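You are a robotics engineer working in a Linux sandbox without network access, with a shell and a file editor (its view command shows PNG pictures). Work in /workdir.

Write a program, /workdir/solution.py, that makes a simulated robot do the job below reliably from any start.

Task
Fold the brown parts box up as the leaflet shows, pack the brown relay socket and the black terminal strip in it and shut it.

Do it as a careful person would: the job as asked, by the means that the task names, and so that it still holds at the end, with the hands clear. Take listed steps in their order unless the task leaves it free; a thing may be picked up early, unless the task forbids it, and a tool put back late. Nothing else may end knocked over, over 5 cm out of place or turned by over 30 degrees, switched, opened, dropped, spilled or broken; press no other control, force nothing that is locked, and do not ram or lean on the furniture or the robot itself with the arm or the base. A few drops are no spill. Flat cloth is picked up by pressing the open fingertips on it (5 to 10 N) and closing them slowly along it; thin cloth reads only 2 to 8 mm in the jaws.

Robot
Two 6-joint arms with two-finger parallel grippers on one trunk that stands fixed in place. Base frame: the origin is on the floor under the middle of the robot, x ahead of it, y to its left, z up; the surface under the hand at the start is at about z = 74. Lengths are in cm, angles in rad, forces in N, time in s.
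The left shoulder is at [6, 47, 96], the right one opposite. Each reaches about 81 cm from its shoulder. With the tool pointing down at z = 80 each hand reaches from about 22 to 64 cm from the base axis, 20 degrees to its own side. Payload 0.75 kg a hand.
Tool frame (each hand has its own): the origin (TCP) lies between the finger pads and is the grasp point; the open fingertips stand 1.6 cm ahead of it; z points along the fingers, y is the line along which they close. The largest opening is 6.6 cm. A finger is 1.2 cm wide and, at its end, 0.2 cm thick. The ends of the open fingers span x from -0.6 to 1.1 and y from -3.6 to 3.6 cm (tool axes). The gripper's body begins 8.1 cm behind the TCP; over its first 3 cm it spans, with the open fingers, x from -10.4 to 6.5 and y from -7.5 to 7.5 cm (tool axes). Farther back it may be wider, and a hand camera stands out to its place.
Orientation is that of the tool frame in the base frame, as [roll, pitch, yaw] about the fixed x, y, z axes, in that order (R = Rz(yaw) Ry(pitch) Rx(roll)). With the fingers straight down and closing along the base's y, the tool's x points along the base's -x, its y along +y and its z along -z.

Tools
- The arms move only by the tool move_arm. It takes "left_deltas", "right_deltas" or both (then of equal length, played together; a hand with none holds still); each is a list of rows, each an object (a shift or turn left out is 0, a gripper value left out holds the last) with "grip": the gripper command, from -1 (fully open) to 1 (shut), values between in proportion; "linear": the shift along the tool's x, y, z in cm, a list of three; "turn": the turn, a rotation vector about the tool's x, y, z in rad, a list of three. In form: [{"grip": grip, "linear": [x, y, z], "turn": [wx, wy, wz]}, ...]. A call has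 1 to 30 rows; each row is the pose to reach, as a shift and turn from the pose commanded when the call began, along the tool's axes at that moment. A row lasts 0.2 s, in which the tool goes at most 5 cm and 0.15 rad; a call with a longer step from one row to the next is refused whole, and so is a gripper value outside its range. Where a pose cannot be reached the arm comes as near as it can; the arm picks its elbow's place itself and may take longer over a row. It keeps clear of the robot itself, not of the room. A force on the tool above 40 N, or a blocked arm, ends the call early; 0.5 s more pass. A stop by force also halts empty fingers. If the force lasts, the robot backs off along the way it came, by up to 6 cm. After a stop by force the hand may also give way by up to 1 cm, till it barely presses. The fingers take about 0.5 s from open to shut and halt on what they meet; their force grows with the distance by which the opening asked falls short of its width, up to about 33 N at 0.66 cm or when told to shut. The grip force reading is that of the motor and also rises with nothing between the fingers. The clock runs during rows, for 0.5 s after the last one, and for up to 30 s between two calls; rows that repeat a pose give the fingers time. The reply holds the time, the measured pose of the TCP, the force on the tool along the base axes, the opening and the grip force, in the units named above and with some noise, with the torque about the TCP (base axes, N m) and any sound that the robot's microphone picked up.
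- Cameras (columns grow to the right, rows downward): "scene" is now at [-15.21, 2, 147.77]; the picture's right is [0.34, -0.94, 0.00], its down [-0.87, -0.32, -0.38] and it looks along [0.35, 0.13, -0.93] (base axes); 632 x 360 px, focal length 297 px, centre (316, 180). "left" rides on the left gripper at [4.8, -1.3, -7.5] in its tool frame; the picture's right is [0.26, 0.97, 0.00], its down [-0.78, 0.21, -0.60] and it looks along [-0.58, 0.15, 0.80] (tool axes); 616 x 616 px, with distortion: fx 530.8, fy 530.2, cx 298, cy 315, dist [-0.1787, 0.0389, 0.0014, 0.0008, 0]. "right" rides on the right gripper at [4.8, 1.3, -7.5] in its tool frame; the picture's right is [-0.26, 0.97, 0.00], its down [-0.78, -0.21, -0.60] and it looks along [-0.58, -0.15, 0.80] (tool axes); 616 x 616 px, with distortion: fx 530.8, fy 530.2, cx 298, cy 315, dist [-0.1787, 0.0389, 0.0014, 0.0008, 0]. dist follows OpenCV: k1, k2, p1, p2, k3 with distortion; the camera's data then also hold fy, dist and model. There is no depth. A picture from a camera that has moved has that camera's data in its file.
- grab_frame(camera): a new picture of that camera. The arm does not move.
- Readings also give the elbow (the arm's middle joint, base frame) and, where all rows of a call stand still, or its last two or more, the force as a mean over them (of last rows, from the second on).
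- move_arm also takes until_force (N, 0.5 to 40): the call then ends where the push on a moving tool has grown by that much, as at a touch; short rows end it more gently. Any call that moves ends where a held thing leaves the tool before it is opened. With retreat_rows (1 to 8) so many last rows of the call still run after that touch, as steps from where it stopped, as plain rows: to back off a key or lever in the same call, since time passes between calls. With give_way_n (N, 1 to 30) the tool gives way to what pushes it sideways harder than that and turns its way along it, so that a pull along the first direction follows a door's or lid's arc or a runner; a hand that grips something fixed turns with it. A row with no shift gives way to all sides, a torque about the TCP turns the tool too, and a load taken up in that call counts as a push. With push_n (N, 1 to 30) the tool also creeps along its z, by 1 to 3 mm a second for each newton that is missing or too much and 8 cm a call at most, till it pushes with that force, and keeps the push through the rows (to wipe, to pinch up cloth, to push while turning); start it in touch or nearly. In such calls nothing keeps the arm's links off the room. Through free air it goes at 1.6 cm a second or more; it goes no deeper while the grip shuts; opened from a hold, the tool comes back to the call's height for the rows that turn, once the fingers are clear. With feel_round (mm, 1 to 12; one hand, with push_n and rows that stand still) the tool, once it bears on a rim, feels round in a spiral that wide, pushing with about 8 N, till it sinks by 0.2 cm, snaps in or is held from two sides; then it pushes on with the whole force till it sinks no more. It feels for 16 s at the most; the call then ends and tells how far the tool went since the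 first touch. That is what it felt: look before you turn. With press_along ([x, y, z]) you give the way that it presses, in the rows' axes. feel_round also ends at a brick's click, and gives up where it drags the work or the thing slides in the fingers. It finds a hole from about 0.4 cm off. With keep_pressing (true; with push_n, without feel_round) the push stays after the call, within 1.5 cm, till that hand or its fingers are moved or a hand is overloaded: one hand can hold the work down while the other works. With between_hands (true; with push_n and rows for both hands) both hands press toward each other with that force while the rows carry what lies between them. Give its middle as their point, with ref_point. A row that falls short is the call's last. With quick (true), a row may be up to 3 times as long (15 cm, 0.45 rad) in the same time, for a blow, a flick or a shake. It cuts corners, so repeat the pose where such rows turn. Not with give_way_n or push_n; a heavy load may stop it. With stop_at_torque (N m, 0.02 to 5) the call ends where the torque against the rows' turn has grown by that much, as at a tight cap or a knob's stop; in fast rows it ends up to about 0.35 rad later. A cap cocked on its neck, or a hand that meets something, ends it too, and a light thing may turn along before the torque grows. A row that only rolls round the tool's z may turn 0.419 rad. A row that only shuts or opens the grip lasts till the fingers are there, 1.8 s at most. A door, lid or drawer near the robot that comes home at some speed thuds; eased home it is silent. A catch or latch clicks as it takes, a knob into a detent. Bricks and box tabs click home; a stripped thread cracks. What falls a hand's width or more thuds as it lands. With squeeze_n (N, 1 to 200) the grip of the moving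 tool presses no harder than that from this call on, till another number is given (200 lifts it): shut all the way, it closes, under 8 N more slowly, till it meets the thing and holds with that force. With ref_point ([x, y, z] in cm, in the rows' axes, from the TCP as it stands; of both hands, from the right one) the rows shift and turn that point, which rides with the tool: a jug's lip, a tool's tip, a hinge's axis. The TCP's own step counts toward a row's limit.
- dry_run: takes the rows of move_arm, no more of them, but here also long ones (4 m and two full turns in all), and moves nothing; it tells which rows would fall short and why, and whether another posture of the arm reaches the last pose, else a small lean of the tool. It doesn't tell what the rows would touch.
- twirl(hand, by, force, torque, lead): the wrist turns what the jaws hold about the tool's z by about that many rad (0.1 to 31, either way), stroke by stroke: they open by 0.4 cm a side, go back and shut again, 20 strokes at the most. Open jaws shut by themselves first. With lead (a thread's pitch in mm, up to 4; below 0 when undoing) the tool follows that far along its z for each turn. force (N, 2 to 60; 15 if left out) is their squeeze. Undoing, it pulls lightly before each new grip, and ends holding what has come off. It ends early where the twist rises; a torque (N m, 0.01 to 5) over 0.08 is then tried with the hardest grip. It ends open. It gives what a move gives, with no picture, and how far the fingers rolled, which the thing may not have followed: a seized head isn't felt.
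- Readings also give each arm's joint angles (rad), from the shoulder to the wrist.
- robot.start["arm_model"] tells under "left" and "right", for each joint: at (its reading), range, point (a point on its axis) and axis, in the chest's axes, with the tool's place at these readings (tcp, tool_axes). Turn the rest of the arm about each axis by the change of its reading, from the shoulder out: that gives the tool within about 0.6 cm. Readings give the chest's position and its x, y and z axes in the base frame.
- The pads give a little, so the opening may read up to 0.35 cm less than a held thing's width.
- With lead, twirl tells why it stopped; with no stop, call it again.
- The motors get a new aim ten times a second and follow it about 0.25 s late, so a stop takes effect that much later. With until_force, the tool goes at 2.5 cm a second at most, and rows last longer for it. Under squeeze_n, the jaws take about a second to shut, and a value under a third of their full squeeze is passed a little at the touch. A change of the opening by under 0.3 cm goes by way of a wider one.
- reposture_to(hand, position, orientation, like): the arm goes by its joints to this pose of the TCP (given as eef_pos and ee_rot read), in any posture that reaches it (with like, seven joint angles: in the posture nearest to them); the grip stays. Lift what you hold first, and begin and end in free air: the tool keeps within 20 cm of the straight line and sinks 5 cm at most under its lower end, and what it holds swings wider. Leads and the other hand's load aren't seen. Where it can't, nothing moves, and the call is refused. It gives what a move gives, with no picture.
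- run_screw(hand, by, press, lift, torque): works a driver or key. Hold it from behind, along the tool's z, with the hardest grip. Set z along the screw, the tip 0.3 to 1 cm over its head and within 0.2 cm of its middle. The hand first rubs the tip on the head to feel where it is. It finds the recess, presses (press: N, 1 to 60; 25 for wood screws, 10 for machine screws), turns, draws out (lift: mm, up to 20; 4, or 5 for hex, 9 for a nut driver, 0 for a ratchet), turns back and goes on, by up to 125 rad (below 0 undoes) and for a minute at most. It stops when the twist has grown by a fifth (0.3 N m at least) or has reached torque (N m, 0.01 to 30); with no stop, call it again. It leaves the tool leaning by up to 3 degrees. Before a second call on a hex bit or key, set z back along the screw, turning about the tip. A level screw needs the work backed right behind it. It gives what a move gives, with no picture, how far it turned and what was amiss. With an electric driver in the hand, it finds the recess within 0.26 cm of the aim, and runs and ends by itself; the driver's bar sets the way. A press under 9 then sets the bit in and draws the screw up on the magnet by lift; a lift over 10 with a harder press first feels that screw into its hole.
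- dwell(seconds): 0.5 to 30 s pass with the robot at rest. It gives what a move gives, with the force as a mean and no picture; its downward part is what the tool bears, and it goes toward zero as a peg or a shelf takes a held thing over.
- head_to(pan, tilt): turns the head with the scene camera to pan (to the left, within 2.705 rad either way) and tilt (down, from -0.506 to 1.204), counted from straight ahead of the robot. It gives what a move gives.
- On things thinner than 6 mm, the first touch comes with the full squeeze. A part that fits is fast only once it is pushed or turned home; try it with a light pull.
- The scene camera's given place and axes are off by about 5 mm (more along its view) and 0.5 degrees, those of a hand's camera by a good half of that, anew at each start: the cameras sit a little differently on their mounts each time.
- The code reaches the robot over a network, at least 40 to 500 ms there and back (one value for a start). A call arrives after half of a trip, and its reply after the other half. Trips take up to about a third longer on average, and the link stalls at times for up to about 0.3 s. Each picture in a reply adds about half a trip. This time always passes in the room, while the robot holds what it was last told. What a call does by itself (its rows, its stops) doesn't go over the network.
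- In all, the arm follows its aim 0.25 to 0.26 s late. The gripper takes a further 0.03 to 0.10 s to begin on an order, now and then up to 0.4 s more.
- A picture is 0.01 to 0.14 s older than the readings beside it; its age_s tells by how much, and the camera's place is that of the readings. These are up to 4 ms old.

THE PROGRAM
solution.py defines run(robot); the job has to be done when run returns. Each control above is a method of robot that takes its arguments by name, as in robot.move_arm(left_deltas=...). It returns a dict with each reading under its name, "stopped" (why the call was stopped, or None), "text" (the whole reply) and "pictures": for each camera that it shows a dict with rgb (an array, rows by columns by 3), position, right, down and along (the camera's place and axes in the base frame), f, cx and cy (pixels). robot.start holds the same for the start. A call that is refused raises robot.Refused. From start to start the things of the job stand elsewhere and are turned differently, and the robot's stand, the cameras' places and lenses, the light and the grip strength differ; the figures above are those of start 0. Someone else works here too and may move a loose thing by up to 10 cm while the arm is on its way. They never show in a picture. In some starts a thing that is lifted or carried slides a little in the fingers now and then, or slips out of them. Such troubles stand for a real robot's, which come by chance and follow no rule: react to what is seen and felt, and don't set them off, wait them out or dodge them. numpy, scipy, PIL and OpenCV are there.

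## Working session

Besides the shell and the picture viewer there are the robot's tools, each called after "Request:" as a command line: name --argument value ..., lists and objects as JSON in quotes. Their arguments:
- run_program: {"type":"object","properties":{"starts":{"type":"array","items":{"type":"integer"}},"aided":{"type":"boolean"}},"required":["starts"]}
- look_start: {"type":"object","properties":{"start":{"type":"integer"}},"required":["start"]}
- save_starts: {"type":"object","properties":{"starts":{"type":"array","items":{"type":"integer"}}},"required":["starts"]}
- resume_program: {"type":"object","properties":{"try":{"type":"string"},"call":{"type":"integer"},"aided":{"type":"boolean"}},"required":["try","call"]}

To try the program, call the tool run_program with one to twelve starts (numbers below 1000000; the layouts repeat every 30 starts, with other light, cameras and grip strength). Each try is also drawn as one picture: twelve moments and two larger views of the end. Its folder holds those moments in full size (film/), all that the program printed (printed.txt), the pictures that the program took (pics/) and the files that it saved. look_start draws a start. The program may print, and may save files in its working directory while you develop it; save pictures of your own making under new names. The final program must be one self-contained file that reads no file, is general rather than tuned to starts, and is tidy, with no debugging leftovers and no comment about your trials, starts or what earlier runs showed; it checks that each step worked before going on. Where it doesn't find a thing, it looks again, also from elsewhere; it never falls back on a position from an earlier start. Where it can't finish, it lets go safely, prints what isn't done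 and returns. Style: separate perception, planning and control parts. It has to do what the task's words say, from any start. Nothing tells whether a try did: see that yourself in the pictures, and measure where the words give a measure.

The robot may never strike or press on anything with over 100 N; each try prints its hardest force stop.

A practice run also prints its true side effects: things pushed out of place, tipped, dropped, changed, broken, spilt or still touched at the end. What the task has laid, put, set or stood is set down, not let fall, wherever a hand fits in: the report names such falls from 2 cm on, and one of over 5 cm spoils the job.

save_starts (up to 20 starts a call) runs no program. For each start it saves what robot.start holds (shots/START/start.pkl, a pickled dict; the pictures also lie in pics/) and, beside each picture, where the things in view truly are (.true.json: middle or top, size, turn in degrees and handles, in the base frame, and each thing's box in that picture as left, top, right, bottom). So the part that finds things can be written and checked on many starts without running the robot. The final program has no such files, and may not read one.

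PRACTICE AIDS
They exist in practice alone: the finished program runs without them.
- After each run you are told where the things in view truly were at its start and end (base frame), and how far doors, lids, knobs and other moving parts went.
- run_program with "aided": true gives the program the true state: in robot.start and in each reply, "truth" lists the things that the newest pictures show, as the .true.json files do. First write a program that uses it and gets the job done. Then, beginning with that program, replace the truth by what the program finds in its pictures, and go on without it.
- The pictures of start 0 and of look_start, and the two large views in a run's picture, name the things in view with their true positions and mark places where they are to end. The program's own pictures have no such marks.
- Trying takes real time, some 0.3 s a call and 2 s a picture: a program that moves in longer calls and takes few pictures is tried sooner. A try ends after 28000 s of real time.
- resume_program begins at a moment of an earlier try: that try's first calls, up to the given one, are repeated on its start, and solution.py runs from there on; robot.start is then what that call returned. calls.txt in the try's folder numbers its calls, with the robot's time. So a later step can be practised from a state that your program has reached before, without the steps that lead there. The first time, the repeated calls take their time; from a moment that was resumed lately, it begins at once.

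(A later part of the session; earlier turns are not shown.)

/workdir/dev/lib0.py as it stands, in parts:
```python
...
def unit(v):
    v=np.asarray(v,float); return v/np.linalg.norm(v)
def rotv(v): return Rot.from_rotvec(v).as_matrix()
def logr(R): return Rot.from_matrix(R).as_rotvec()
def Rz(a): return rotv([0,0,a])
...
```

View /workdir/tmp/m0.png

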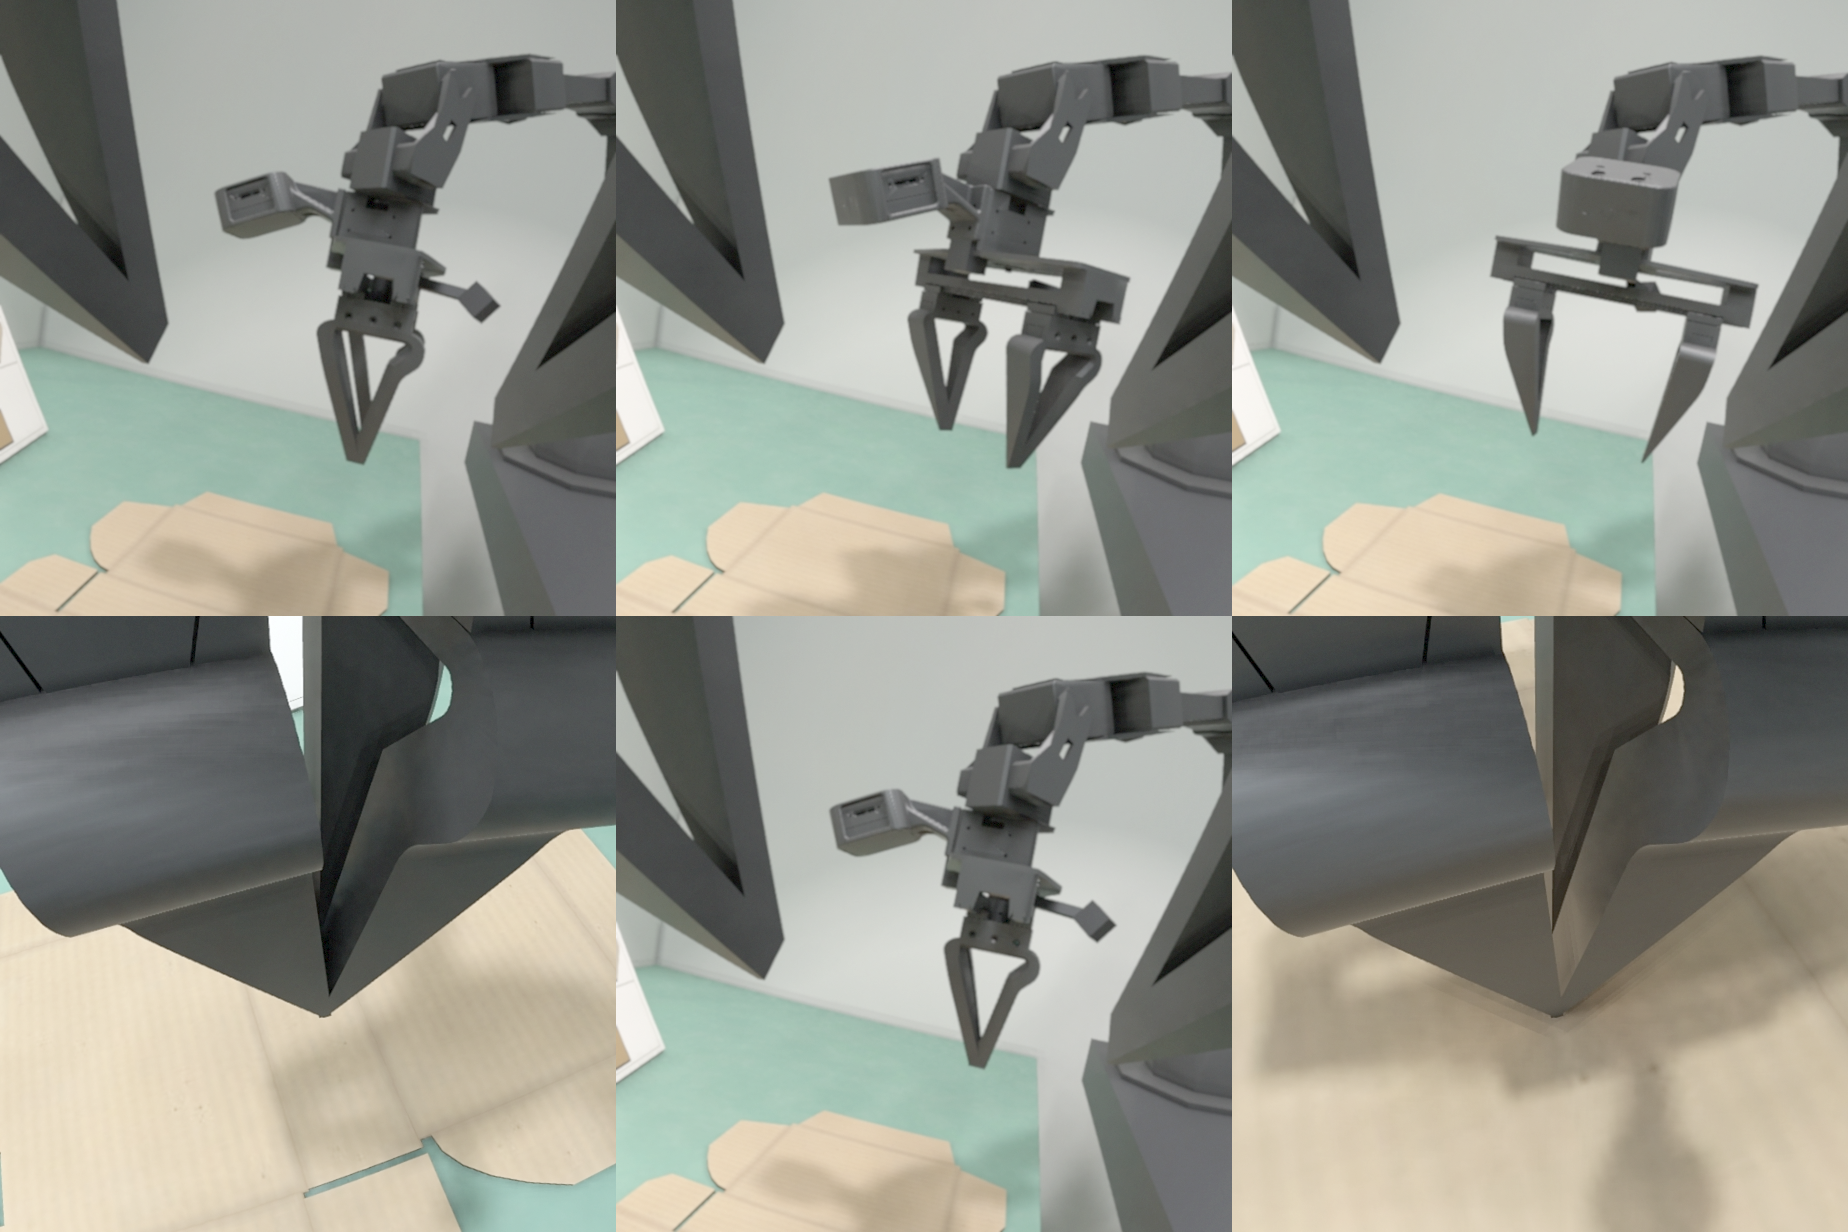

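```bash
cd /workdir; cat > dev/fit0.py <<'E'
def project(P,X,C=None):
    pos,R=C if C is not None else cam_pose(P)
    Y=(np.asarray(X,float)-pos)@R
    z=np.maximum(Y[...,2],1e-3); x=Y[...,0]/z;y=Y[...,1]/z
    if 'dist' in P:
        k1,k2,p1,p2,k3=P['dist']; r2=np.minimum(x*x+y*y,1.5); d=1+k1*r2+k2*r2*r2+k3*r2**3
        x,y=x*d+2*p1*x*y+p2*(r2+2*x*x),y*d+p1*(r2+2*y*y)+2*p2*x*y
    return np.stack([P['cx']+P['f']*x,P['cy']+P.get('fy',P['f'])*y],-1)
def cam_pose(P):
    R=np.column_stack([P['right'],P['down'],P['along']]); u,_,v=np.linalg.svd(R)
    return np.array(P['position'],float),u@v
def bil(I,uv):
    s=uv.shape[:-1]; uv=uv.reshape(-1,2)
    from scipy.ndimage import map_coordinates
    return map_coordinates(I,[uv[:,1],uv[:,0]],order=1,mode='constant',cval=np.nan).reshape(s)
HALF=[(19.25,0),(19.25,3.4),None,(19.25,6.8),(19.25,8.7),(13.8,8.95),None,(13.2,9.5),(13.2,13.55),(11.3,14.55),(7.4,14.55),None,(7.3,14.8),(-7.3,14.8),None,(-7.4,14.55),(-11.3,14.55),(-13.2,13.55),(-13.2,9.5),None,
 (-13.75,8.9),(-14.3,10.1),(-15.3,11.3),(-16.9,12.5),(-18.9,13.45),(-24.9,13.45),(-26.6,8.8),None,(-27.5,8.4),(-32.1,7.1),(-32.1,0),None,(7.3,3.2),(7.3,6.9),None,(6.85,6.9),(6.85,3.2)]
def outline(step=0.4,HALF=HALF):
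    X=[];N=[];S=[]
    for k,(a,b) in enumerate(zip(HALF[:-1],HALF[1:])):
        if a is None or b is None: continue
        a=np.array(a);b=np.array(b);L=np.linalg.norm(b-a);d=(b-a)/L;n=np.array([d[1],-d[0]])
        if k>=len(HALF)-6: n=-n
        m=max(1,int(L/step))
        for t in (np.arange(m)+.5)/m:
            for sg in(1,-1): X.append((a+t*(b-a))*[1,sg]);N.append(n*[1,sg]);S.append(k)
    return np.array(X),np.array(N),np.array(S)
def box_R(yaw_deg):
    # columns: u (to front), w (u x ... ), z
    a=np.radians(yaw_deg-90); return Rz(a)
def fit_cam(P,c,R,C=None,HALF=HALF,ranges=(25,12,5,3)):
    from scipy.optimize import least_squares
    rgb=P['rgb'].astype(np.float32); F=cv2.GaussianBlur((rgb[...,0]-rgb[...,1]),(0,0),0.8); V=cv2.GaussianBlur(rgb.max(2),(0,0),0.8)
    X,N,S=outline(0.3,HALF); X3=np.c_[X,np.zeros(len(X))]@R.T+[c[0],c[1],74.3]; N3=np.c_[N,np.zeros(len(N))]@R.T
    C0=C or cam_pose(P); x=np.zeros(6)
    cam=lambda x:(C0[0]+x[:3],rotv(x[3:])@C0[1])
    for rg in ranges:
        C=cam(x)
        Y=X3.copy(); Y[:,2]-=0.3*(((C[0]-X3)*N3).sum(1)>0)
        uv=project(P,Y,C); t=project(P,Y+0.05*np.cross([0,0,1],N3),C)-uv; t/=np.linalg.norm(t,axis=1)[:,None]+1e-9
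        n=np.c_[t[:,1],-t[:,0]]; n*=np.sign(((project(P,Y+0.05*N3,C)-uv)*n).sum(1))[:,None]
        s=np.arange(-rg-3,rg+3.1,0.5); pts=uv[:,None]+s[None,:,None]*n[:,None]
        f=bil(F,pts);v=bil(V,pts)
        a,bb=f[:,:-12],f[:,12:]
        g=f[:,5:-7]-f[:,7:-5]; ok=(a>8)&(bb<-12)&(v[:,:-12]>60)&(v[:,12:]>50)
        g=np.where(ok&np.isfinite(g),g,0); k=g.argmax(1); good=g.max(1)>3
        kk=np.clip(k[:,None]+np.arange(-2,3),0,g.shape[1]-1); w=np.take_along_axis(g,kk,1)**2; d=(s[6:-6][kk]*w).sum(1)/(w.sum(1)+1e-9)
        tg=(uv+d[:,None]*n)[good]; ng=n[good]; Yg=Y[good]
        res=lambda x:np.r_[((project(P,Yg,cam(x))-tg)*ng).sum(1),x[:3]/1.0,x[3:]/0.1]
        x=least_squares(res,x,loss='soft_l1',f_scale=max(0.5,rg/8),x_scale=[1,1,1,.03,.03,.03]).x
    r=res(x)[:-6]; scale=np.linalg.norm(project(P,Yg+0.05*N3[good],cam(x))-project(P,Yg,cam(x)),axis=1)/0.05
    return cam(x),r,S[good],-r/scale,tg
E
cat > dev/a3.py <<'E'
exec(open('dev/lib0.py').read()); exec(open('dev/kin.py').read()); exec(open('dev/fit0.py').read())
load=lambda f:pickle.load(open(f,'rb'))
items=[]
for i in range(7):
    d=load(f'runs/003_start27/blank{i}.pkl'); items.append((d['pic'],d['read'],(38.6,-10.62),-179.6))
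for l in load('runs/004_start24/log.pkl')['log']:
    if l['tag']=='cal': items.append((l['pic'],l['read'],(39.2,-4.7),-178))
for i in (0,1,5,6,7,9,13,21,25):
    s=load(f'shots/{i}/start.pkl'); T={t['name']:t for c in('scene','right') for t in json.load(open(f'shots/{i}/pics/000_{c}.true.json'))['things']}['brown parts box']
    items.append((s['pictures']['right'],s,T['centre'],T['yaw']))
E={}
for P,rd,c,yaw in items:
    C,r,S,e,tg=fit_cam(P,c,box_R(yaw)); C0=cam_pose(P)
    p=np.array(rd['right_eef_pos']);R=Rot.from_euler('xyz',rd['right_ee_rot']).as_matrix(); tip=p+1.6*R[:,2]
    dR=C[1]@C0[1].T; tip2=C[0]+dR@(tip-C0[0])
    print(len(r),'med %.2f'%np.median(np.abs(r)),'dcam',C[0]-C0[0],'drot',np.degrees(logr(dR)),'dtip',tip2-tip,'tool',R.T@(tip2-tip))
    if len(r)>150:
        for k,v in zip(S,e): E.setdefault(k,[]).append(v)
print([(HALF[k],len(v),round(float(np.median(v)),2)) for k,v in sorted(E.items())])
E
python3 dev/a3.py
```

```text
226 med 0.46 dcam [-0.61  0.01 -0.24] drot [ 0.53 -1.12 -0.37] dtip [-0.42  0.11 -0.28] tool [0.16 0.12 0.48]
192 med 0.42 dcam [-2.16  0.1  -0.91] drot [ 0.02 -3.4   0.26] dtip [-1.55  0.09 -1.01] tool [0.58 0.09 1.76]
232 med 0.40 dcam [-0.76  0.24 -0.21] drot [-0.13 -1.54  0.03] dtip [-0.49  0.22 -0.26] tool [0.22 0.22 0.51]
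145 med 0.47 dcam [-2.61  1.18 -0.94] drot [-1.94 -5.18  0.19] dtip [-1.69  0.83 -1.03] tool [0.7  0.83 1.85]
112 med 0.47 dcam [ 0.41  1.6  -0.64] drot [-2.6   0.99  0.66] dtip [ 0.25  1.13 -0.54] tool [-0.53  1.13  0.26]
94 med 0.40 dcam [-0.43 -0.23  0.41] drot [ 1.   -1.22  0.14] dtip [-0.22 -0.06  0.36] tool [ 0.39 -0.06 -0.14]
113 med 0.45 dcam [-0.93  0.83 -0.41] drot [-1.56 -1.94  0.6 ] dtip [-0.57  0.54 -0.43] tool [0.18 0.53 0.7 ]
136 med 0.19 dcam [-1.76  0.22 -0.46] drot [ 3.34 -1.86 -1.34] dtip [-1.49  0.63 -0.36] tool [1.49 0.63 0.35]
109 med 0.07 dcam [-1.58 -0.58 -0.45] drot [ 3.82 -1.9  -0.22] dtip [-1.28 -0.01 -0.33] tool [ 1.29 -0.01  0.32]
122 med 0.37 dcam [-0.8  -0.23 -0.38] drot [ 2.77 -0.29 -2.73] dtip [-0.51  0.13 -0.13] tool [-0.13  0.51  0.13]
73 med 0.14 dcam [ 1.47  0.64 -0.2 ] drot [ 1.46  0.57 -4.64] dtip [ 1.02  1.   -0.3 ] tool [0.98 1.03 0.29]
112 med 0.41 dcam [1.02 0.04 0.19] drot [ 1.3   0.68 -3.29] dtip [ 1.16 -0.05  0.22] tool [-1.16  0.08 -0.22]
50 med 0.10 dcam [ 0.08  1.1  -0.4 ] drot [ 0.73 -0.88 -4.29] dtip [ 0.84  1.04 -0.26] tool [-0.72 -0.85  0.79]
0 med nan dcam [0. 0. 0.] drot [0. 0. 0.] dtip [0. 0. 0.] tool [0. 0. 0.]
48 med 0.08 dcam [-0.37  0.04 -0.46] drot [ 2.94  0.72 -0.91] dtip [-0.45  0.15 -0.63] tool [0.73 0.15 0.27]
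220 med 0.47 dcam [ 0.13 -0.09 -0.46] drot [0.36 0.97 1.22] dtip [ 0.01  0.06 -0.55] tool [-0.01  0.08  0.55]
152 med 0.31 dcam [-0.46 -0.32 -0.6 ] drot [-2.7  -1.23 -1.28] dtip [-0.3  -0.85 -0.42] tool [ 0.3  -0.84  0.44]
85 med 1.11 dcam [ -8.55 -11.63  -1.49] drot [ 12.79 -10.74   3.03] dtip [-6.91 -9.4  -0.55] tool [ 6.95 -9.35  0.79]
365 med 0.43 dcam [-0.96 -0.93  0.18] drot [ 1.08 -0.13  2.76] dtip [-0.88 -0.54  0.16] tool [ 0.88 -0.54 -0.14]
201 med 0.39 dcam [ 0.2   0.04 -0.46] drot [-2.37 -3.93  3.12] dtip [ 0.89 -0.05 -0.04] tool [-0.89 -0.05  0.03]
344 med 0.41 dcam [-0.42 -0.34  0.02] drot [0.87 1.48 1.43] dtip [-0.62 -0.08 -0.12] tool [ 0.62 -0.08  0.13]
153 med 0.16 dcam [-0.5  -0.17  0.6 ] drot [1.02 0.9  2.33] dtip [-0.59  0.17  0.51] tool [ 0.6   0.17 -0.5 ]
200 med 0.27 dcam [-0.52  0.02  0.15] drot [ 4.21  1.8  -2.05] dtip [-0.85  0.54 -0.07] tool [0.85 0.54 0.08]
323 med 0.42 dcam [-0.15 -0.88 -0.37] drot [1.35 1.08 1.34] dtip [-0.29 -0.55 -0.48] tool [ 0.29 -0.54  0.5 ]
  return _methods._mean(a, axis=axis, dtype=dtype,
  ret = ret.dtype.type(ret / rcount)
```

```bash
cd /workdir; cat > dev/a4.py <<'E'
exec(open('dev/lib0.py').read()); exec(open('dev/kin.py').read()); exec(open('dev/fit0.py').read())
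load=lambda f:pickle.load(open(f,'rb'))
def ray(P,u,v):
    K=np.array([[P['f'],0,P['cx']],[0,P.get('fy',P['f']),P['cy']],[0,0,1]])
    x=cv2.undistortPoints(np.array([[[u,v]]],float),K,np.array(P.get('dist',[0]*5),float))[0,0]
    p,R=cam_pose(P); return p,R@np.r_[x,1]
def tri(rs):
    A=sum(np.eye(3)-np.outer(unit(d),unit(d)) for p,d in rs); b=sum((np.eye(3)-np.outer(unit(d),unit(d)))@p for p,d in rs)
    x=np.linalg.solve(A,b); return x,[round(float(np.linalg.norm(np.cross(unit(d),x-p))),2) for p,d in rs]
P=load('runs/003_start27/blank1.pkl')['pic']; S=load('runs/003_start27/scene.pkl')['pic']
for y in (425,465):
    p,d=ray(P,615-300,615-y); print(y,[(p+d*(z-p[2])/d[2]) for z in(74,78,80,82,84)])
g=S['rgb'][:,316].astype(int); print([(i,tuple(g[i])) for i in range(258,280,2)])
for y in (263,268,272):
    p,d=ray(S,316,y); print(y,[(p+d*(z-p[2])/d[2]) for z in(74,78,80,82,84)])
L=load('runs/004_start24/log.pkl')['log']
lk=[l for l in L if l['tag']=='look' and l['pic']]
def totool(l,u,v,sg=0):
    p,d=ray(l['pic'],615-u,615-v); rd=l['read']; R=Rot.from_euler('xyz',rd['right_ee_rot']).as_matrix()
    return R.T@(p-np.array(rd['right_eef_pos'])),R.T@d
def at(l,u,v,ax,val):
    p,d=totool(l,u,v); return p+d*(val-p[ax])/d[ax]
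l=lk[3]
for n,(u,v),y in [('tipL',(973-616,1066-616),0),('tipR',(986-616,1068-616),0),('shL',(945-616,948-616),1.5),('shR',(1040-616,966-616),1.5),('knee',(1022-616,990-616),1.5),('d405',(832-616,822-616),2),('d405b',(846-616,855-616),2),('d405c',(896-616,846-616),2),('cam',(1097-616,938-616),-1),('cam2',(1115-616,920-616),-1),('bodyL',(955-616,900-616),7),('bodyR',(1033-616,920-616),7)]:
    print(n,at(l,u,v,1,y))
l=lk[2]
for n,(u,v),x in [('tip1',(1534-1232,434),0.2),('tip2',(1643-1232,461),0.2),('in1',(1540-1232,325),-2.5),('out1',(1504-1232,322),-2.5),('out1b',(1505-1232,358),-1.8),('in2',(1681-1232,345),-2.5),('out2',(1712-1232,352),-2.5),('out2b',(1703-1232,388),-1.8),('rail',(1492-1232,276),-2),('rail',(1752-1232,326),-2)]:
    print(n,at(l,u,v,0,x))
E
python3 dev/a4.py | sed 's/np.int64//g;s/array//g'
```

```text
425 [([ 16.76, -18.36,  74.  ]), ([ 17.88, -18.05,  78.  ]), ([ 18.44, -17.9 ,  80.  ]), ([ 19.  , -17.75,  82.  ]), ([ 19.56, -17.59,  84.  ])]
465 [([ 13.6, -17.7,  74. ]), ([ 15.03, -17.46,  78.  ]), ([ 15.75, -17.33,  80.  ]), ([ 16.46, -17.21,  82.  ]), ([ 17.18, -17.09,  84.  ])]
[(258, ((176), (157), (114))), (260, ((103), (117), (87))), (262, ((82), (113), (93))), (264, ((24), (42), (31))), (266, ((51), (59), (52))), (268, ((88), (90), (85))), (270, ((89), (90), (86))), (272, ((89), (89), (85))), (274, ((89), (90), (86))), (276, ((91), (91), (87))), (278, ((90), (91), (87)))]
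263 [([22.75, -0.06, 74.  ]), ([20.89, -0.06, 78.  ]), ([19.96, -0.06, 80.  ]), ([19.03, -0.05, 82.  ]), ([18.1 , -0.05, 84.  ])]
268 [([21.26, -0.06, 74.  ]), ([19.48, -0.05, 78.  ]), ([18.59, -0.05, 80.  ]), ([17.7 , -0.05, 82.  ]), ([16.81, -0.05, 84.  ])]
272 [([20.1 , -0.06, 74.  ]), ([18.38, -0.05, 78.  ]), ([17.52, -0.05, 80.  ]), ([16.65, -0.05, 82.  ]), ([15.79, -0.05, 84.  ])]
tipL [1.03 0.   1.56]
tipR [1.83 0.   1.49]
shL [-2.02  1.5  -5.32]
shR [ 3.5   1.5  -5.48]
knee [ 2.81  1.5  -3.92]
d405 [-10.08   2.   -11.18]
d405b [-8.81  2.   -9.42]
d405c [ -5.96   2.   -10.5 ]
cam [ 6.71 -1.   -7.67]
cam2 [ 7.55 -1.   -8.97]
bodyL [-1.43  7.   -8.17]
bodyR [ 2.33  7.   -8.01]
tip1 [ 0.2  -2.51  1.53]
tip2 [0.2  4.42 1.55]
in1 [-2.5  -3.09 -5.5 ]
out1 [-2.5  -5.16 -5.22]
out1b [-1.8  -4.84 -3.09]
in2 [-2.5   4.78 -6.1 ]
out2 [-2.5   6.51 -6.09]
out2b [-1.8   6.59 -3.95]
rail [-2.   -6.54 -7.64]
rail [-2.    8.44 -7.92]
```

```bash
cd /workdir
cat > dev/lib1.py <<'E'
import numpy as np, cv2, math, json, pickle, os
from scipy.spatial.transform import Rotation as Rot
np.set_printoptions(precision=2,suppress=True,linewidth=200)
def unit(v):
    v=np.asarray(v,float); return v/np.linalg.norm(v)
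def rotv(v): return Rot.from_rotvec(v).as_matrix()
def logr(R): return Rot.from_matrix(R).as_rotvec()
def Rz(a): return rotv([0,0,a])
def Ry(a): return rotv([0,a,0])
def Rx(a): return rotv([a,0,0])
rad=math.radians
DOWN=np.array([[-1,0,0],[0,1,0],[0,0,-1.]])
UP=np.array([0,0,1.])
def frame(z,y):
    z=unit(z); y=np.asarray(y,float); y=unit(y-z*(y@z)); return np.column_stack([np.cross(y,z),y,z])
def rodr(a,t):
    x,y,z=a; c=math.cos(t); s=math.sin(t); C=1-c
    return np.array([[c+x*x*C,x*y*C-z*s,x*z*C+y*s],[y*x*C+z*s,c+y*y*C,y*z*C-x*s],[z*x*C-y*s,z*y*C+x*s,c+z*z*C]])
J6=[0,1,3,4,5,6]
class Kin:
    def __init__(s,m,chest):
        s.q0=np.array(m['at'])[J6]; s.lim=np.array(m['range'])[J6]
        s.pt=np.array(m['point'])[J6]+chest; s.ax=np.array([unit(m['axis'][j]) for j in J6])
        s.p0=np.array(m['tcp'])+chest; u,_,v=np.linalg.svd(np.array(m['tool_axes']).T); s.R0=u@v
    def fk(s,q):
        R=np.eye(3); t=np.zeros(3); A=[];P=[]
        for i in range(6):
            A.append(R@s.ax[i]); P.append(R@s.pt[i]+t)
            r=rodr(s.ax[i],q[i]-s.q0[i]); t=t+R@(s.pt[i]-r@s.pt[i]); R=R@r
        p=R@s.p0+t; A=np.array(A); P=np.array(P)
        return p,R@s.R0,np.vstack([np.cross(A,p-P).T,A.T])
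    def ik(s,p,R,q):
        q=np.array(q,float); W=np.array([1,1,1,20,20,20.])
        for i in range(60):
            a,B,J=s.fk(q); e=np.r_[p-a,logr(R@B.T)]*W
            if np.linalg.norm(e)<1e-3: break
            J=J*W[:,None]; d=np.linalg.solve(J.T@J+0.3*np.eye(6),J.T@e)
            q=np.clip(q+d*min(1,0.4/np.abs(d).max()),s.lim[:,0],s.lim[:,1])
        return q,np.linalg.norm(e)
LO=np.array([-3,-16,-9,-4,-4,-6])*1e-3; HI=np.array([3,9,10,4,2,6])*1e-3
def gap2grip(g): return float(np.clip(1-g/3.3,-1,1))
class Arm:
    def __init__(s,b,h):
        s.b=b; s.h=h; st=b.r.start
        s.k=Kin(b.model[h],np.array([0,0,96.]))
        s.sync(); s.gap=6.6
    def q(s): return np.array(s.b.last[s.h+'_joint angles'])[J6]
    def meas(s): return np.array(s.b.last[s.h+'_eef_pos'],float), Rot.from_euler('xyz',s.b.last[s.h+'_ee_rot']).as_matrix()
    def sync(s):
        s.cmd=s.meas(); s.des=s.meas(); s.qd=s.k.ik(*s.des,s.q())[0]; s.c=np.zeros(6)
    def path(s,ways,step=2.0,rstep=0.11,start=None):
        p0,R0,g0=start or (*s.des,s.gap); out=[]
        for w in ways:
            p=np.asarray(w[0],float); R=R0 if len(w)<2 or w[1] is None else w[1]; g=g0 if len(w)<3 or w[2] is None else w[2]
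            r=logr(R0.T@R); n=max(1,math.ceil(max(np.linalg.norm(p-p0)/step,np.linalg.norm(r)/rstep,abs(g-g0)/2.2)-1e-6))
            for i in range(1,n+1): out.append((p0+(p-p0)*i/n,R0@rotv(r*i/n),g0+(g-g0)*i/n))
            p0,R0,g0=p,R,g
        return out
    def rows(s,P):
        out=[]; p0,R0=s.cmd
        for p,R,g in P:
            q,e=s.k.ik(p,R,s.qd)
            if e>0.05 or q[2]<0.15: raise RuntimeError(f'{s.h} unreachable {p} z={R[:,2]} q={q} e={e:.2f}')
            s.c=np.clip(s.c+3*(q-s.qd),LO,HI); s.qd=q
            pc,Rc,_=s.k.fk(q+s.c)
            out.append(dict(grip=gap2grip(g),linear=[float(x) for x in R0.T@(pc-p0)],turn=[float(x) for x in logr(R0.T@Rc)]))
            s.cmd=(pc,Rc); s.des=(p,R); s.gap=g
        return out
    def go(s,*ways,step=2.5,rstep=0.11,hold=0,**kw):
        P=s.path(ways,step,rstep); return s.b.play({s:P+[P[-1]]*hold},**kw)
    def settle(s,n=3,tol=0.12):
        for i in range(n):
            p,R=s.meas()
            if np.linalg.norm(p-s.des[0])<tol: break
            d=s.qd-s.k.ik(p,R,s.q())[0]; e=s.c+d
            s.c=np.where(np.abs(d)<0.0008,s.c,np.where(d>0,np.maximum(e,HI*0.8),np.minimum(e,LO*0.8)))
            pc,Rc,_=s.k.fk(s.qd+s.c); p0,R0=s.cmd
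            row=dict(grip=gap2grip(s.gap),linear=[float(x) for x in R0.T@(pc-p0)],turn=[float(x) for x in logr(R0.T@Rc)])
            s.b.last=s.b.r.move_arm(**{s.h+'_deltas':[row]}); s.cmd=(pc,Rc)
    def rep(s,tag=''):
        p,R=s.meas(); L=s.b.last
        print(f"{tag} {s.h[0]} t{L['t']} p{p} e{p-s.des[0]} r{np.degrees(logr(R@s.des[1].T)).round(1)} F{L[s.h+'_wrist_force']} g{L[s.h+'_finger_gap']}")
SHORT={'right side':'sR','left side':'sL','right front ear':'eRF','left front ear':'eLF','right back ear':'eRB','left back ear':'eLB','front wall':'fw','wall top':'wt','inner wall':'iw','back wall':'bw','lid':'lid','right lid wing':'wR','left lid wing':'wL','lid flap':'fl'}
class Bot:
    def __init__(s,robot):
        s.r=robot; s.last=robot.start; s.model=robot.start['arm_model']
        s.L=Arm(s,'left'); s.R=Arm(s,'right'); s.n=0; s.T={}; s.log=[]
        s.take(robot.start)
    def take(s,r):
        t=r.get('truth'); t=t['things'] if isinstance(t,dict) else t or []
        for x in t: s.T[x['name']]=x
        return t
    def play(s,paths,**kw):
        n=max(len(v) for v in paths.values())
        for k in range(0,n,30):
            a={A.h+'_deltas':A.rows((P+[P[-1]]*(n-len(P)))[k:k+30]) for A,P in paths.items()}
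            s.last=s.r.move_arm(**a,**kw)
            for A in paths: s.log.append((A.h,A.qd.copy(),A.c.copy(),A.k.ik(*A.meas(),A.q())[0]))
            extra=[l for l in s.last['text'].split('\n') if not l.startswith(('t:','left_','right_','chest','head','truth')) and 'joints allow' not in l]
            if extra: print('  >>',' | '.join(extra)[:300])
            if s.last['stopped']:
                for A in paths: A.sync()
                break
        return s.last
    def pic(s,c,tag=None):
        r=s.r.grab_frame(camera=c); P=r['pictures'][c]; t=s.take(r)
        if tag is not None:
            s.n+=1
            pickle.dump({'pic':P,'truth':t,'tag':tag,'cam':c,'read':{k:v for k,v in s.last.items() if k not in('pictures','truth')}},open(f'p{s.n:03d}.pkl','wb'))
            o=' '.join(f"{SHORT[x['name'][16:]]}={x['now']:.0f}" for x in t if x['name'][16:] in SHORT and abs(x['now'])>1.5)
            bx=[x for x in t if x['name']=='brown parts box']
            print(f'#{s.n} {tag}:',o,*( [bx[0]['centre'],bx[0]['yaw'],bx[0]['tilt']] if bx else []))
        return P
    def box(s):
        t=s.T['brown parts box']; return np.array([t['centre'][0],t['centre'][1],74.]),Rz(rad(t['yaw']-90))
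def tcp(tip,R,y=0.0,x=0.25): return np.asarray(tip,float)-R@np.array([x,y,1.6])
E
cat > dev/e3.py <<'E'
def run(robot):
    b=Bot(robot); L,R=b.L,b.R
    robot.head_to(pan=0,tilt=0.9)
    c,B=b.box(); U,W=B[:,0],B[:,1]
    X=lambda u,w,z: c+B@np.array([u,w,z])
    # left holds
    lean=unit([6,47,0]-c*[1,1,0]); RL=frame(-UP*math.cos(.5)-lean*math.sin(.5),np.cross(-lean,-UP)*-1)
    if RL[2,0]>0: RL=RL@Rz(math.pi)
    print(RL)
    L.go((tcp(X(4,-2,10),RL),RL,0)); L.go((tcp(X(4,-2,1.5),RL),)); L.rep('a'); L.settle(); L.rep('b')
    L.go((tcp(X(4,-2,-0.5),RL),),step=0.5); L.rep('hold')
    # right: closed, rail along u, leaning toward own shoulder along -u and away from card
    RR=rodr(U,-rad(25))@frame(-UP,-W)
    RR=rodr(W,-rad(15))@frame(-UP,-W)
    if RR[:,0]@U>0: RR=RR@Rz(math.pi)
    print(RR)
    RR=rodr(U,-rad(5))@RR
    tip=lambda u,w,z: tcp(X(u,w,z),RR,y=3.3*np.sign(RR[:,1]@W))
    RR=rodr(U,-rad(8))@RR; print('z',RR[:,2])
    R.go((tip(-3,15.6,12),RR,6.6)); R.go((tip(-3,15.6,1.2),)); R.rep('a'); R.settle(); R.rep('b'); b.pic('right','above')
    R.go((tip(-3,15.6,-0.2),),step=0.4); R.rep('down'); b.pic('right','down')
    R.go((tip(-3,14.2,-0.1),),step=0.3); R.rep('push'); b.pic('right','push')
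    def arc(a,r): return tip(-3,9.15+r*math.cos(rad(a)),r*math.sin(rad(a)))
    R.go(*[(arc(a,5.1),) for a in (3,6,10,15,20)],step=0.5); R.rep('20'); b.pic('right','20'); b.pic('scene','20')
    R.go(*[(arc(a,r),) for a,r in ((25,4.8),(30,4.5),(35,4.2),(45,4))],step=0.5); R.rep('45'); b.pic('right','45'); b.pic('scene','45')
    R.go((arc(10,7),),step=0.5); b.pic('scene','rel')
    pickle.dump(b.log,open('log.pkl','wb'))
E
cat dev/lib1.py dev/e3.py > solution.py
cat > dev/show.py <<'E'
import sys,glob,pickle,numpy as np,cv2
d=sorted(glob.glob('/workdir/runs/*'))[-1] if sys.argv[1]=='-' else glob.glob(f'/workdir/runs/{sys.argv[1]}*')[0]
fs=sorted(glob.glob(d+'/p[0-9]*.pkl'))
if len(sys.argv)>2:
    ids=[]
    for a in sys.argv[2:]:
        ids+=list(range(int(a.split('-')[0]),int(a.split('-')[-1])+1))
    fs=[f for f in fs if int(f[-7:-4]) in ids]
S=400; ims=[]
sys.path.insert(0,'/workdir/dev'); from vis import project
for f in fs:
    D=pickle.load(open(f,'rb')); im=D['pic']['rgb']
    if D['cam']=='scene':
        t=[x for x in D['truth'] or [] if x['name'].startswith('brown parts box') and 'centre' in x]
        c=np.array(D['centre']) if 'centre' in D else np.mean([x['centre'] for x in t],0) if t else np.array([38,-10,74])
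        u,v=project(D['pic'],c+[0,0,5]).astype(int); u=int(np.clip(u,90,632-90)); v=int(np.clip(v,90,270))
        im=cv2.resize(im[v-90:v+90,u-90:u+90],(S,S),interpolation=cv2.INTER_CUBIC)
    else: im=cv2.resize(np.rot90(im,2).copy(),(S,S),interpolation=cv2.INTER_AREA)
    im=(255*(im/255.)**0.8).astype(np.uint8).copy()
    cv2.putText(im,f"{int(f[-7:-4])} {D['cam'][0]} {D['tag']}",(4,18),0,0.6,(255,0,0),2); ims.append(im)
n=min(4,len(ims))
while len(ims)%n: ims.append(ims[0]*0)
cv2.imwrite('/workdir/tmp/s.png',np.vstack([np.hstack(ims[i:i+n]) for i in range(0,len(ims),n)])[...,::-1])
E
cat > dev/dry.py <<'E'
# offline stand-in: arm follows exactly; catches crashes and unreachable poses
import sys,pickle,json,numpy as np,os
src=open('/workdir/solution.py').read(); G={}; exec(src,G)
from scipy.spatial.transform import Rotation as Rot
n=sys.argv[1]; os.makedirs('/workdir/tmp/dry',exist_ok=True); os.chdir('/workdir/tmp/dry')
class Fake:
    class Refused(Exception): pass
    def __init__(s):
        s.start=pickle.load(open(f'/workdir/shots/{n}/start.pkl','rb'))
        T={t['name']:t for c in('scene','right','left') for t in json.load(open(f'/workdir/shots/{n}/pics/000_{c}.true.json'))['things']}
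        s.start['truth']=list(T.values()); s.cur=dict(s.start); s.K={h:G['Kin'](s.start['arm_model'][h],np.array([0,0,96.])) for h in('left','right')}; s.calls=0
    def move_arm(s,**kw):
        s.cur=dict(s.cur,text='',stopped=None); s.calls+=1
        for h in('left','right'):
            if h+'_deltas' not in kw: continue
            rows=kw[h+'_deltas']; assert len(rows)<=30
            p0=np.array(s.cur[h+'_eef_pos']);R0=Rot.from_euler('xyz',s.cur[h+'_ee_rot']).as_matrix(); q=np.array(s.cur[h+'_joint angles'])[G['J6']]; pp,RR=p0,R0
            for r in rows:
                p=p0+R0@r['linear'];R=R0@G['rotv'](r['turn']); q,e=s.K[h].ik(p,R,q)
                assert np.linalg.norm(p-pp)<=5 and np.linalg.norm(G['logr'](RR.T@R))<=0.15,('step',np.linalg.norm(p-pp),np.linalg.norm(G['logr'](RR.T@R))); pp,RR=p,R
            s.cur[h+'_eef_pos']=list(p);s.cur[h+'_ee_rot']=list(Rot.from_matrix(R).as_euler('xyz'));s.cur[h+'_joint angles']=list(np.insert(q,2,0)); s.cur[h+'_finger_gap']=round((1-r['grip'])*3.3,2)
        s.cur['t']=round(s.cur['t']+0.2*len(rows)+0.6,1); return s.cur
    def grab_frame(s,camera): return s.start
    def head_to(s,**k): return s.cur
    def dwell(s,**k): return s.cur
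f=Fake()
import io,contextlib
o=io.StringIO()
try:
    with contextlib.redirect_stdout(o): G['run'](f)
    print('dry ok t',f.cur['t'],'calls',f.calls)
except Exception:
    import traceback; print(o.getvalue()[-500:]); print(traceback.format_exc()[-700:])
if len(sys.argv)>2: print(o.getvalue())
E
python3 dev/dry.py 24 v | head -12
```

```text
dry ok t 24.8 calls 16
[[-0.47  0.84  0.26]
 [ 0.74  0.54 -0.4 ]
 [-0.48 -0.   -0.88]]
  >> 
  >> 
a l t4.2 p[40.38  0.   76.3 ] e[-0.38  0.17 -0.72] r[ 0.5  0.4 -0.3] F[0.1, 0.0, -0.2] g0.0
b l t6.6 p[41.18 -0.44 78.  ] e[ 0.41 -0.27  0.98] r[-0.8 -0.6  0.3] F[0.1, 0.0, -0.2] g0.0
  >> 
hold l t8.0 p[40.99 -0.27 74.83] e[ 0.23 -0.1  -0.2 ] r[-0.2 -0.1  0. ] F[0.1, 0.0, -0.2] g0.0
[[ 0.03 -1.   -0.01]
 [-0.97 -0.03  0.26]
```

Request:
run_program --starts '[24]' --aided true

```text
start 24: the program ran to its end; ended at 26 s after 23 calls; force stops 0; side effects: lot box is still touched; picture: runs/005_start24/film.png
truly, at the start (base frame, cm): brown parts box middle [39.2, -4.7, 74.1], turned -178.0 degrees; brown relay socket middle [46.5, 21.1, 75.9], turned 173.0 degrees; brown parts box inside top [39.2, -4.9, 74.3], turned -178.0 degrees; black terminal strip middle [49.0, 31.2, 75.9], turned -112.0 degrees; brown parts box inner wall middle [38.6, 11.8, 74.1], turned to -0.0 degrees (shut 90.0, open 0.0); brown parts box wall top middle [38.7, 8.8, 74.1], turned to -0.0 degrees (shut 90.0, open 0.0); order board middle [47.7, 26.5, 74.5], turned 168.0 degrees; brown parts box front wall middle [38.9, 5.7, 74.1], turned to -0.0 degrees (shut 90.0, open 0.0); brown parts box right side middle [27.3, -5.1, 74.1], turned to -0.0 degrees (shut 90.0, open 0.0); brown parts box back wall middle [39.6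, -15.1, 74.1], turned to -0.0 degrees (shut 90.0, open 0.0); brown parts box right front ear middle [27.0, 5.1, 74.1], turned to -0.0 degrees (shut 90.0, open 0.0); brown parts box right back ear middle [27.7, -15.4, 74.1], turned to 0.0 degrees (shut 90.0, open 0.0); brown parts box left front ear middle [50.8, 6.0, 74.1], turned to -0.0 degrees (shut 90.0, open 0.0); brown parts box left side middle [51.2, -4.3, 74.1], turned to -0.0 degrees (shut 90.0, open 0.0); brown parts box left back ear middle [51.5, -14.5, 74.1], turned to 0.0 degrees (shut 90.0, open 0.0); brown parts box lid middle [40.0, -25.0, 74.1], turned to 0.0 degrees (shut 90.0, open 0.0)
truly, at the end (base frame, cm): brown parts box middle [39.8, -5.5, 74.1], turned -178.0 degrees; brown relay socket middle [46.5, 21.1, 75.9], turned 173.0 degrees; brown parts box inside top [39.8, -5.7, 74.3], turned -178.0 degrees; black terminal strip middle [49.0, 31.2, 75.9], turned -112.0 degrees; brown parts box right side middle [27.9, -5.9, 74.2], turned to 0.0 degrees (shut 90.0, open 0.0); brown parts box front wall middle [39.5, 4.9, 74.1], turned to 0.0 degrees (shut 90.0, open 0.0); brown parts box right back ear middle [28.2, -16.1, 74.2], turned to 0.0 degrees (shut 90.0, open 0.0); brown parts box wall top middle [39.4, 8.0, 74.2], turned to -0.0 degrees (shut 90.0, open 0.0); brown parts box left side middle [51.7, -5.2, 74.2], turned to 0.0 degrees (shut 90.0, open 0.0); brown parts box inner wall middle [39.3, 11.0, 74.2], turned to -0.0 degrees (shut 90.0, open 0.0); brown parts box left front ear middle [51.4, 5.1, 74.2], turned to 0.0 degrees (shut 90.0, open 0.0); brown parts box right front ear middle [27.6, 4.4, 74.2], turned to 0.0 degrees (shut 90.0, open 0.0); brown parts box back wall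 middle [40.1, -15.9, 74.1], turned to 0.0 degrees (shut 90.0, open 0.0); brown parts box left back ear middle [52.0, -15.4, 74.2], turned to 0.0 degrees (shut 90.0, open 0.0); brown parts box right lid wing middle [29.6, -26.5, 74.2], turned to 0.0 degrees (shut 90.0, open 0.0); brown parts box lid middle [40.4, -25.8, 74.2], turned to -0.0 degrees (shut 90.0, open 0.0)
truly, parts that move: brown parts box inner wall turns from 90 (shut) to 0 (open) degrees: -0 at the start, -0 to -0 on the way, -0 at the end; brown parts box wall top turns from 90 (shut) to 0 (open) degrees: -0 at the start, -0 to -0 on the way, -0 at the end; brown parts box front wall turns from 90 (shut) to 0 (open) degrees: -0 at the start, -0 to -0 on the way, 0 at the end; brown parts box right side turns from 90 (shut) to 0 (open) degrees: -0 at the start, -0 to -0 on the way, 0 at the end; brown parts box back wall turns from 90 (shut) to 0 (open) degrees: -0 at the start, -0 to -0 on the way, 0 at the end; brown parts box right front ear turns from 90 (shut) to 0 (open) degrees: -0 at the start, -0 to -0 on the way, 0 at the end; brown parts box right back ear turns from 90 (shut) to 0 (open) degrees: 0 at the start, 0 to 0 on the way, 0 at the end; brown parts box left front ear turns from 90 (shut) to 0 (open) degrees: -0 at the start, -0 to -0 on the way, 0 at the end
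[[-0.47  0.84  0.26]
 [ 0.74  0.54 -0.4 ]
 [-0.48 -0.   -0.88]]
a l t5.7 p[40.92  0.33 76.71] e[ 0.16  0.5  -0.31] r[ 1.   0.3 -0.1] F[-0.2, 1.5, 1.6] g0.0
b l t8.2 p[40.75 -0.08 76.8 ] e[-0.01  0.09 -0.22] r[ 0.1 -0.2  0.2] F[3.4, -4.8, -3.5] g0.0
hold l t9.6 p[41.03 -0.54 75.79] e[ 0.27 -0.37  0.77] r[-0.5 -0.6 -0.2] F[-5.6, 5.4, 9.1] g0.0
[[ 0.03 -1.   -0.01]
 [-0.97 -0.03  0.26]
 [-0.26 -0.   -0.97]]
z [ 0.21  0.27 -0.94]
a r t15.0 p[26.58 -8.29 77.99] e[0.01 0.03 0.48] r[ 0.1 -0.2  0.2] F[0.4, 0.6, 2.4] g6.59
b r t15.8 p[26.68 -8.33 77.47] e[ 0.11 -0.01 -0.04] r[-0.1 -0.3  0.2] F[-0.2, -3.1, 2.9] g6.59
#1 above:  [39.8, -5.5, 74.1] -178.0 0
  >> right hand out of reach, approached as far as the arm can: row 4 (row 4: the arm would meet the robot's body; short by 0.4 cm and 0.0 rad)
down r t17.4 p[26.75 -8.21 77.12] e[0.18 0.11 1.01] r[ 0.3 -0.3  0.1] F[0.3, -2.4, 2.5] g6.59
#2 down:  [39.8, -5.5, 74.1] -178.0 0
push r t19.1 p[27.97 -8.32 76.98] e[-0.   -0.05  0.77] r[ 0.1 -0.2  0.1] F[-3.1, -2.5, 1.4] g6.59
#3 push:  [39.8, -5.5, 74.1] -178.0 0
20 r t20.8 p[28.22 -8.21 78.74] e[-0.01  0.05  0.68] r[ 0.2 -0.2  0.2] F[-0.4, -1.1, -2.0] g6.59
#4 20:  [39.8, -5.5, 74.1] -178.0 0
#5 20:  [39.8, -5.5, 74.1] -178.0 0
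45 r t23.1 p[30.13 -8.19 79.9 ] e[-0.06 -0.    0.76] r[ 0.2 -0.1  0.1] F[-0.9, -0.5, -2.8] g6.59
#6 45:  [39.8, -5.5, 74.1] -178.0 0
#7 45:  [39.8, -5.5, 74.1] -178.0 0
#8 rel:  [39.8, -5.5, 74.1] -178.0 0
```

```bash
cd /workdir; python3 dev/show.py -
```

```text
(no output)
```

View /workdir/tmp/s.png

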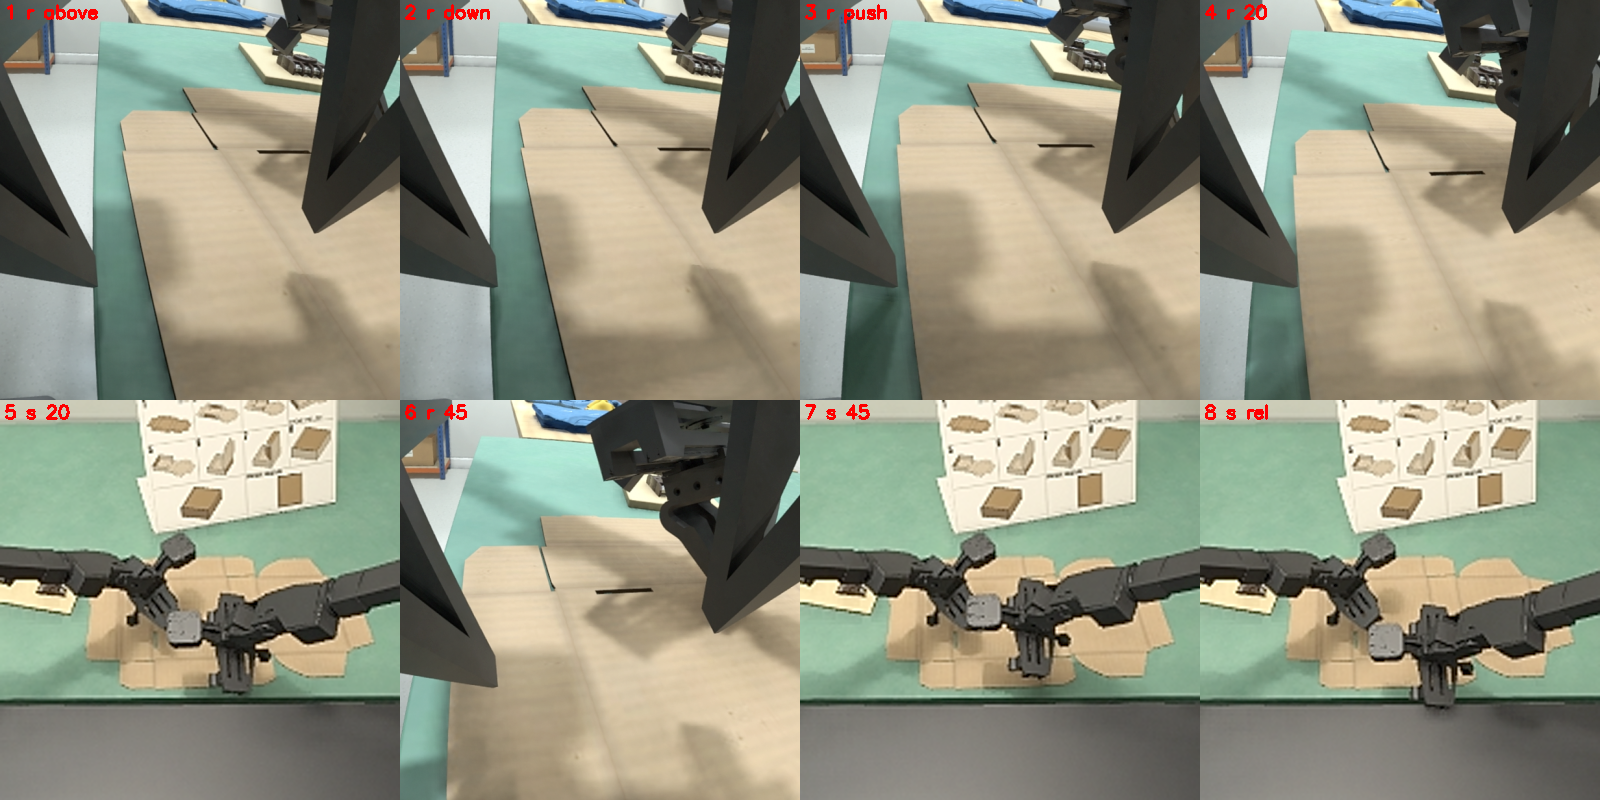

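```bash
cd /workdir; python3 - <<'E'
s=open('dev/lib1.py').read()
s=s.replace("def gap2grip","KP=np.array([43,265,227,10.4,37.3,10.4])\ndef gap2grip")
s=s.replace("s.sync(); s.gap=6.6","s.sync(); s.gap=6.6; s.F=np.zeros(3)")
s=s.replace("""            pc,Rc,_=s.k.fk(q+s.c)
""","""            J=s.k.fk(q)[2]; s.dq=(J[:3].T@s.F+J[3:].T@np.cross(1.6*R[:,2],s.F))/100/KP
            pc,Rc,_=s.k.fk(q+s.c+s.dq)
""")
s=s.replace("    def rep(s,tag=''):","""    def press(s,f):
        s.F=-UP*f; s.go((s.des[0],),hold=1)
        s.des=(s.des[0]*[1,1,0]+s.meas()[0]*UP,s.des[1]); s.qd=s.k.ik(*s.des,s.qd)[0]; s.go((s.des[0],))
    def rep(s,tag=''):""")
s=s.replace("if extra:","if any(extra):").replace("if s.last['stopped']:","if s.last['stopped'] or 'out of reach' in s.last['text']:")
open('dev/lib1.py','w').write(s)
E
cat > dev/e3.py <<'E'
def run(robot):
    b=Bot(robot); L,R=b.L,b.R
    robot.head_to(pan=0,tilt=0.9)
    c,B=b.box(); U,W=B[:,0],B[:,1]
    X=lambda u,w,z: c+B@np.array([u,w,z])
    lean=unit([6,47,0]-c*[1,1,0]); RL=frame(-UP*math.cos(.5)-lean*math.sin(.5),np.cross(-lean,-UP)*-1)
    if RL[2,0]>0: RL=RL@Rz(math.pi)
    L.go((tcp(X(6,-3,10),RL),RL,0)); L.go((tcp(X(6,-3,0.9),RL),)); L.settle(); L.rep('b')
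    L.go((tcp(X(6,-3,0.4),RL),)); L.press(10); L.rep('hold')
    RR=rodr(U,-rad(6))@rodr(W,-rad(8))@frame(-UP,-W)
    tip=lambda u,w,z: tcp(X(u,w,z),RR,y=-3.3)
    u0=-5.5
    R.go((tip(u0,15.7,12),RR,6.6)); R.go((tip(u0,15.7,1.0),)); R.settle(); R.rep('b'); b.pic('right','above')
    R.go((tip(u0,15.7,-0.2),),step=0.4); R.rep('down')
    R.go((tip(u0,14.0,-0.1),),step=0.3); R.rep('push'); b.pic('right','push')
    def arc(a,r): return tip(u0,9.15+r*math.cos(rad(a)),r*math.sin(rad(a)))
    R.go(*[(arc(a,4.9),) for a in (3,6,10,15,20)],step=0.5); R.rep('20'); b.pic('right','20')
    R.go(*[(arc(a,r),) for a,r in ((25,4.7),(30,4.4),(35,4.1),(45,3.8))],step=0.5); R.rep('45'); b.pic('right','45')
    R.go((arc(20,7.5),),step=0.7); b.pic('right','rel')
    pickle.dump(b.log,open('log.pkl','wb'))
E
cat dev/lib1.py dev/e3.py > solution.py; python3 dev/dry.py 24
```

```text
dry ok t 25.0 calls 18
```

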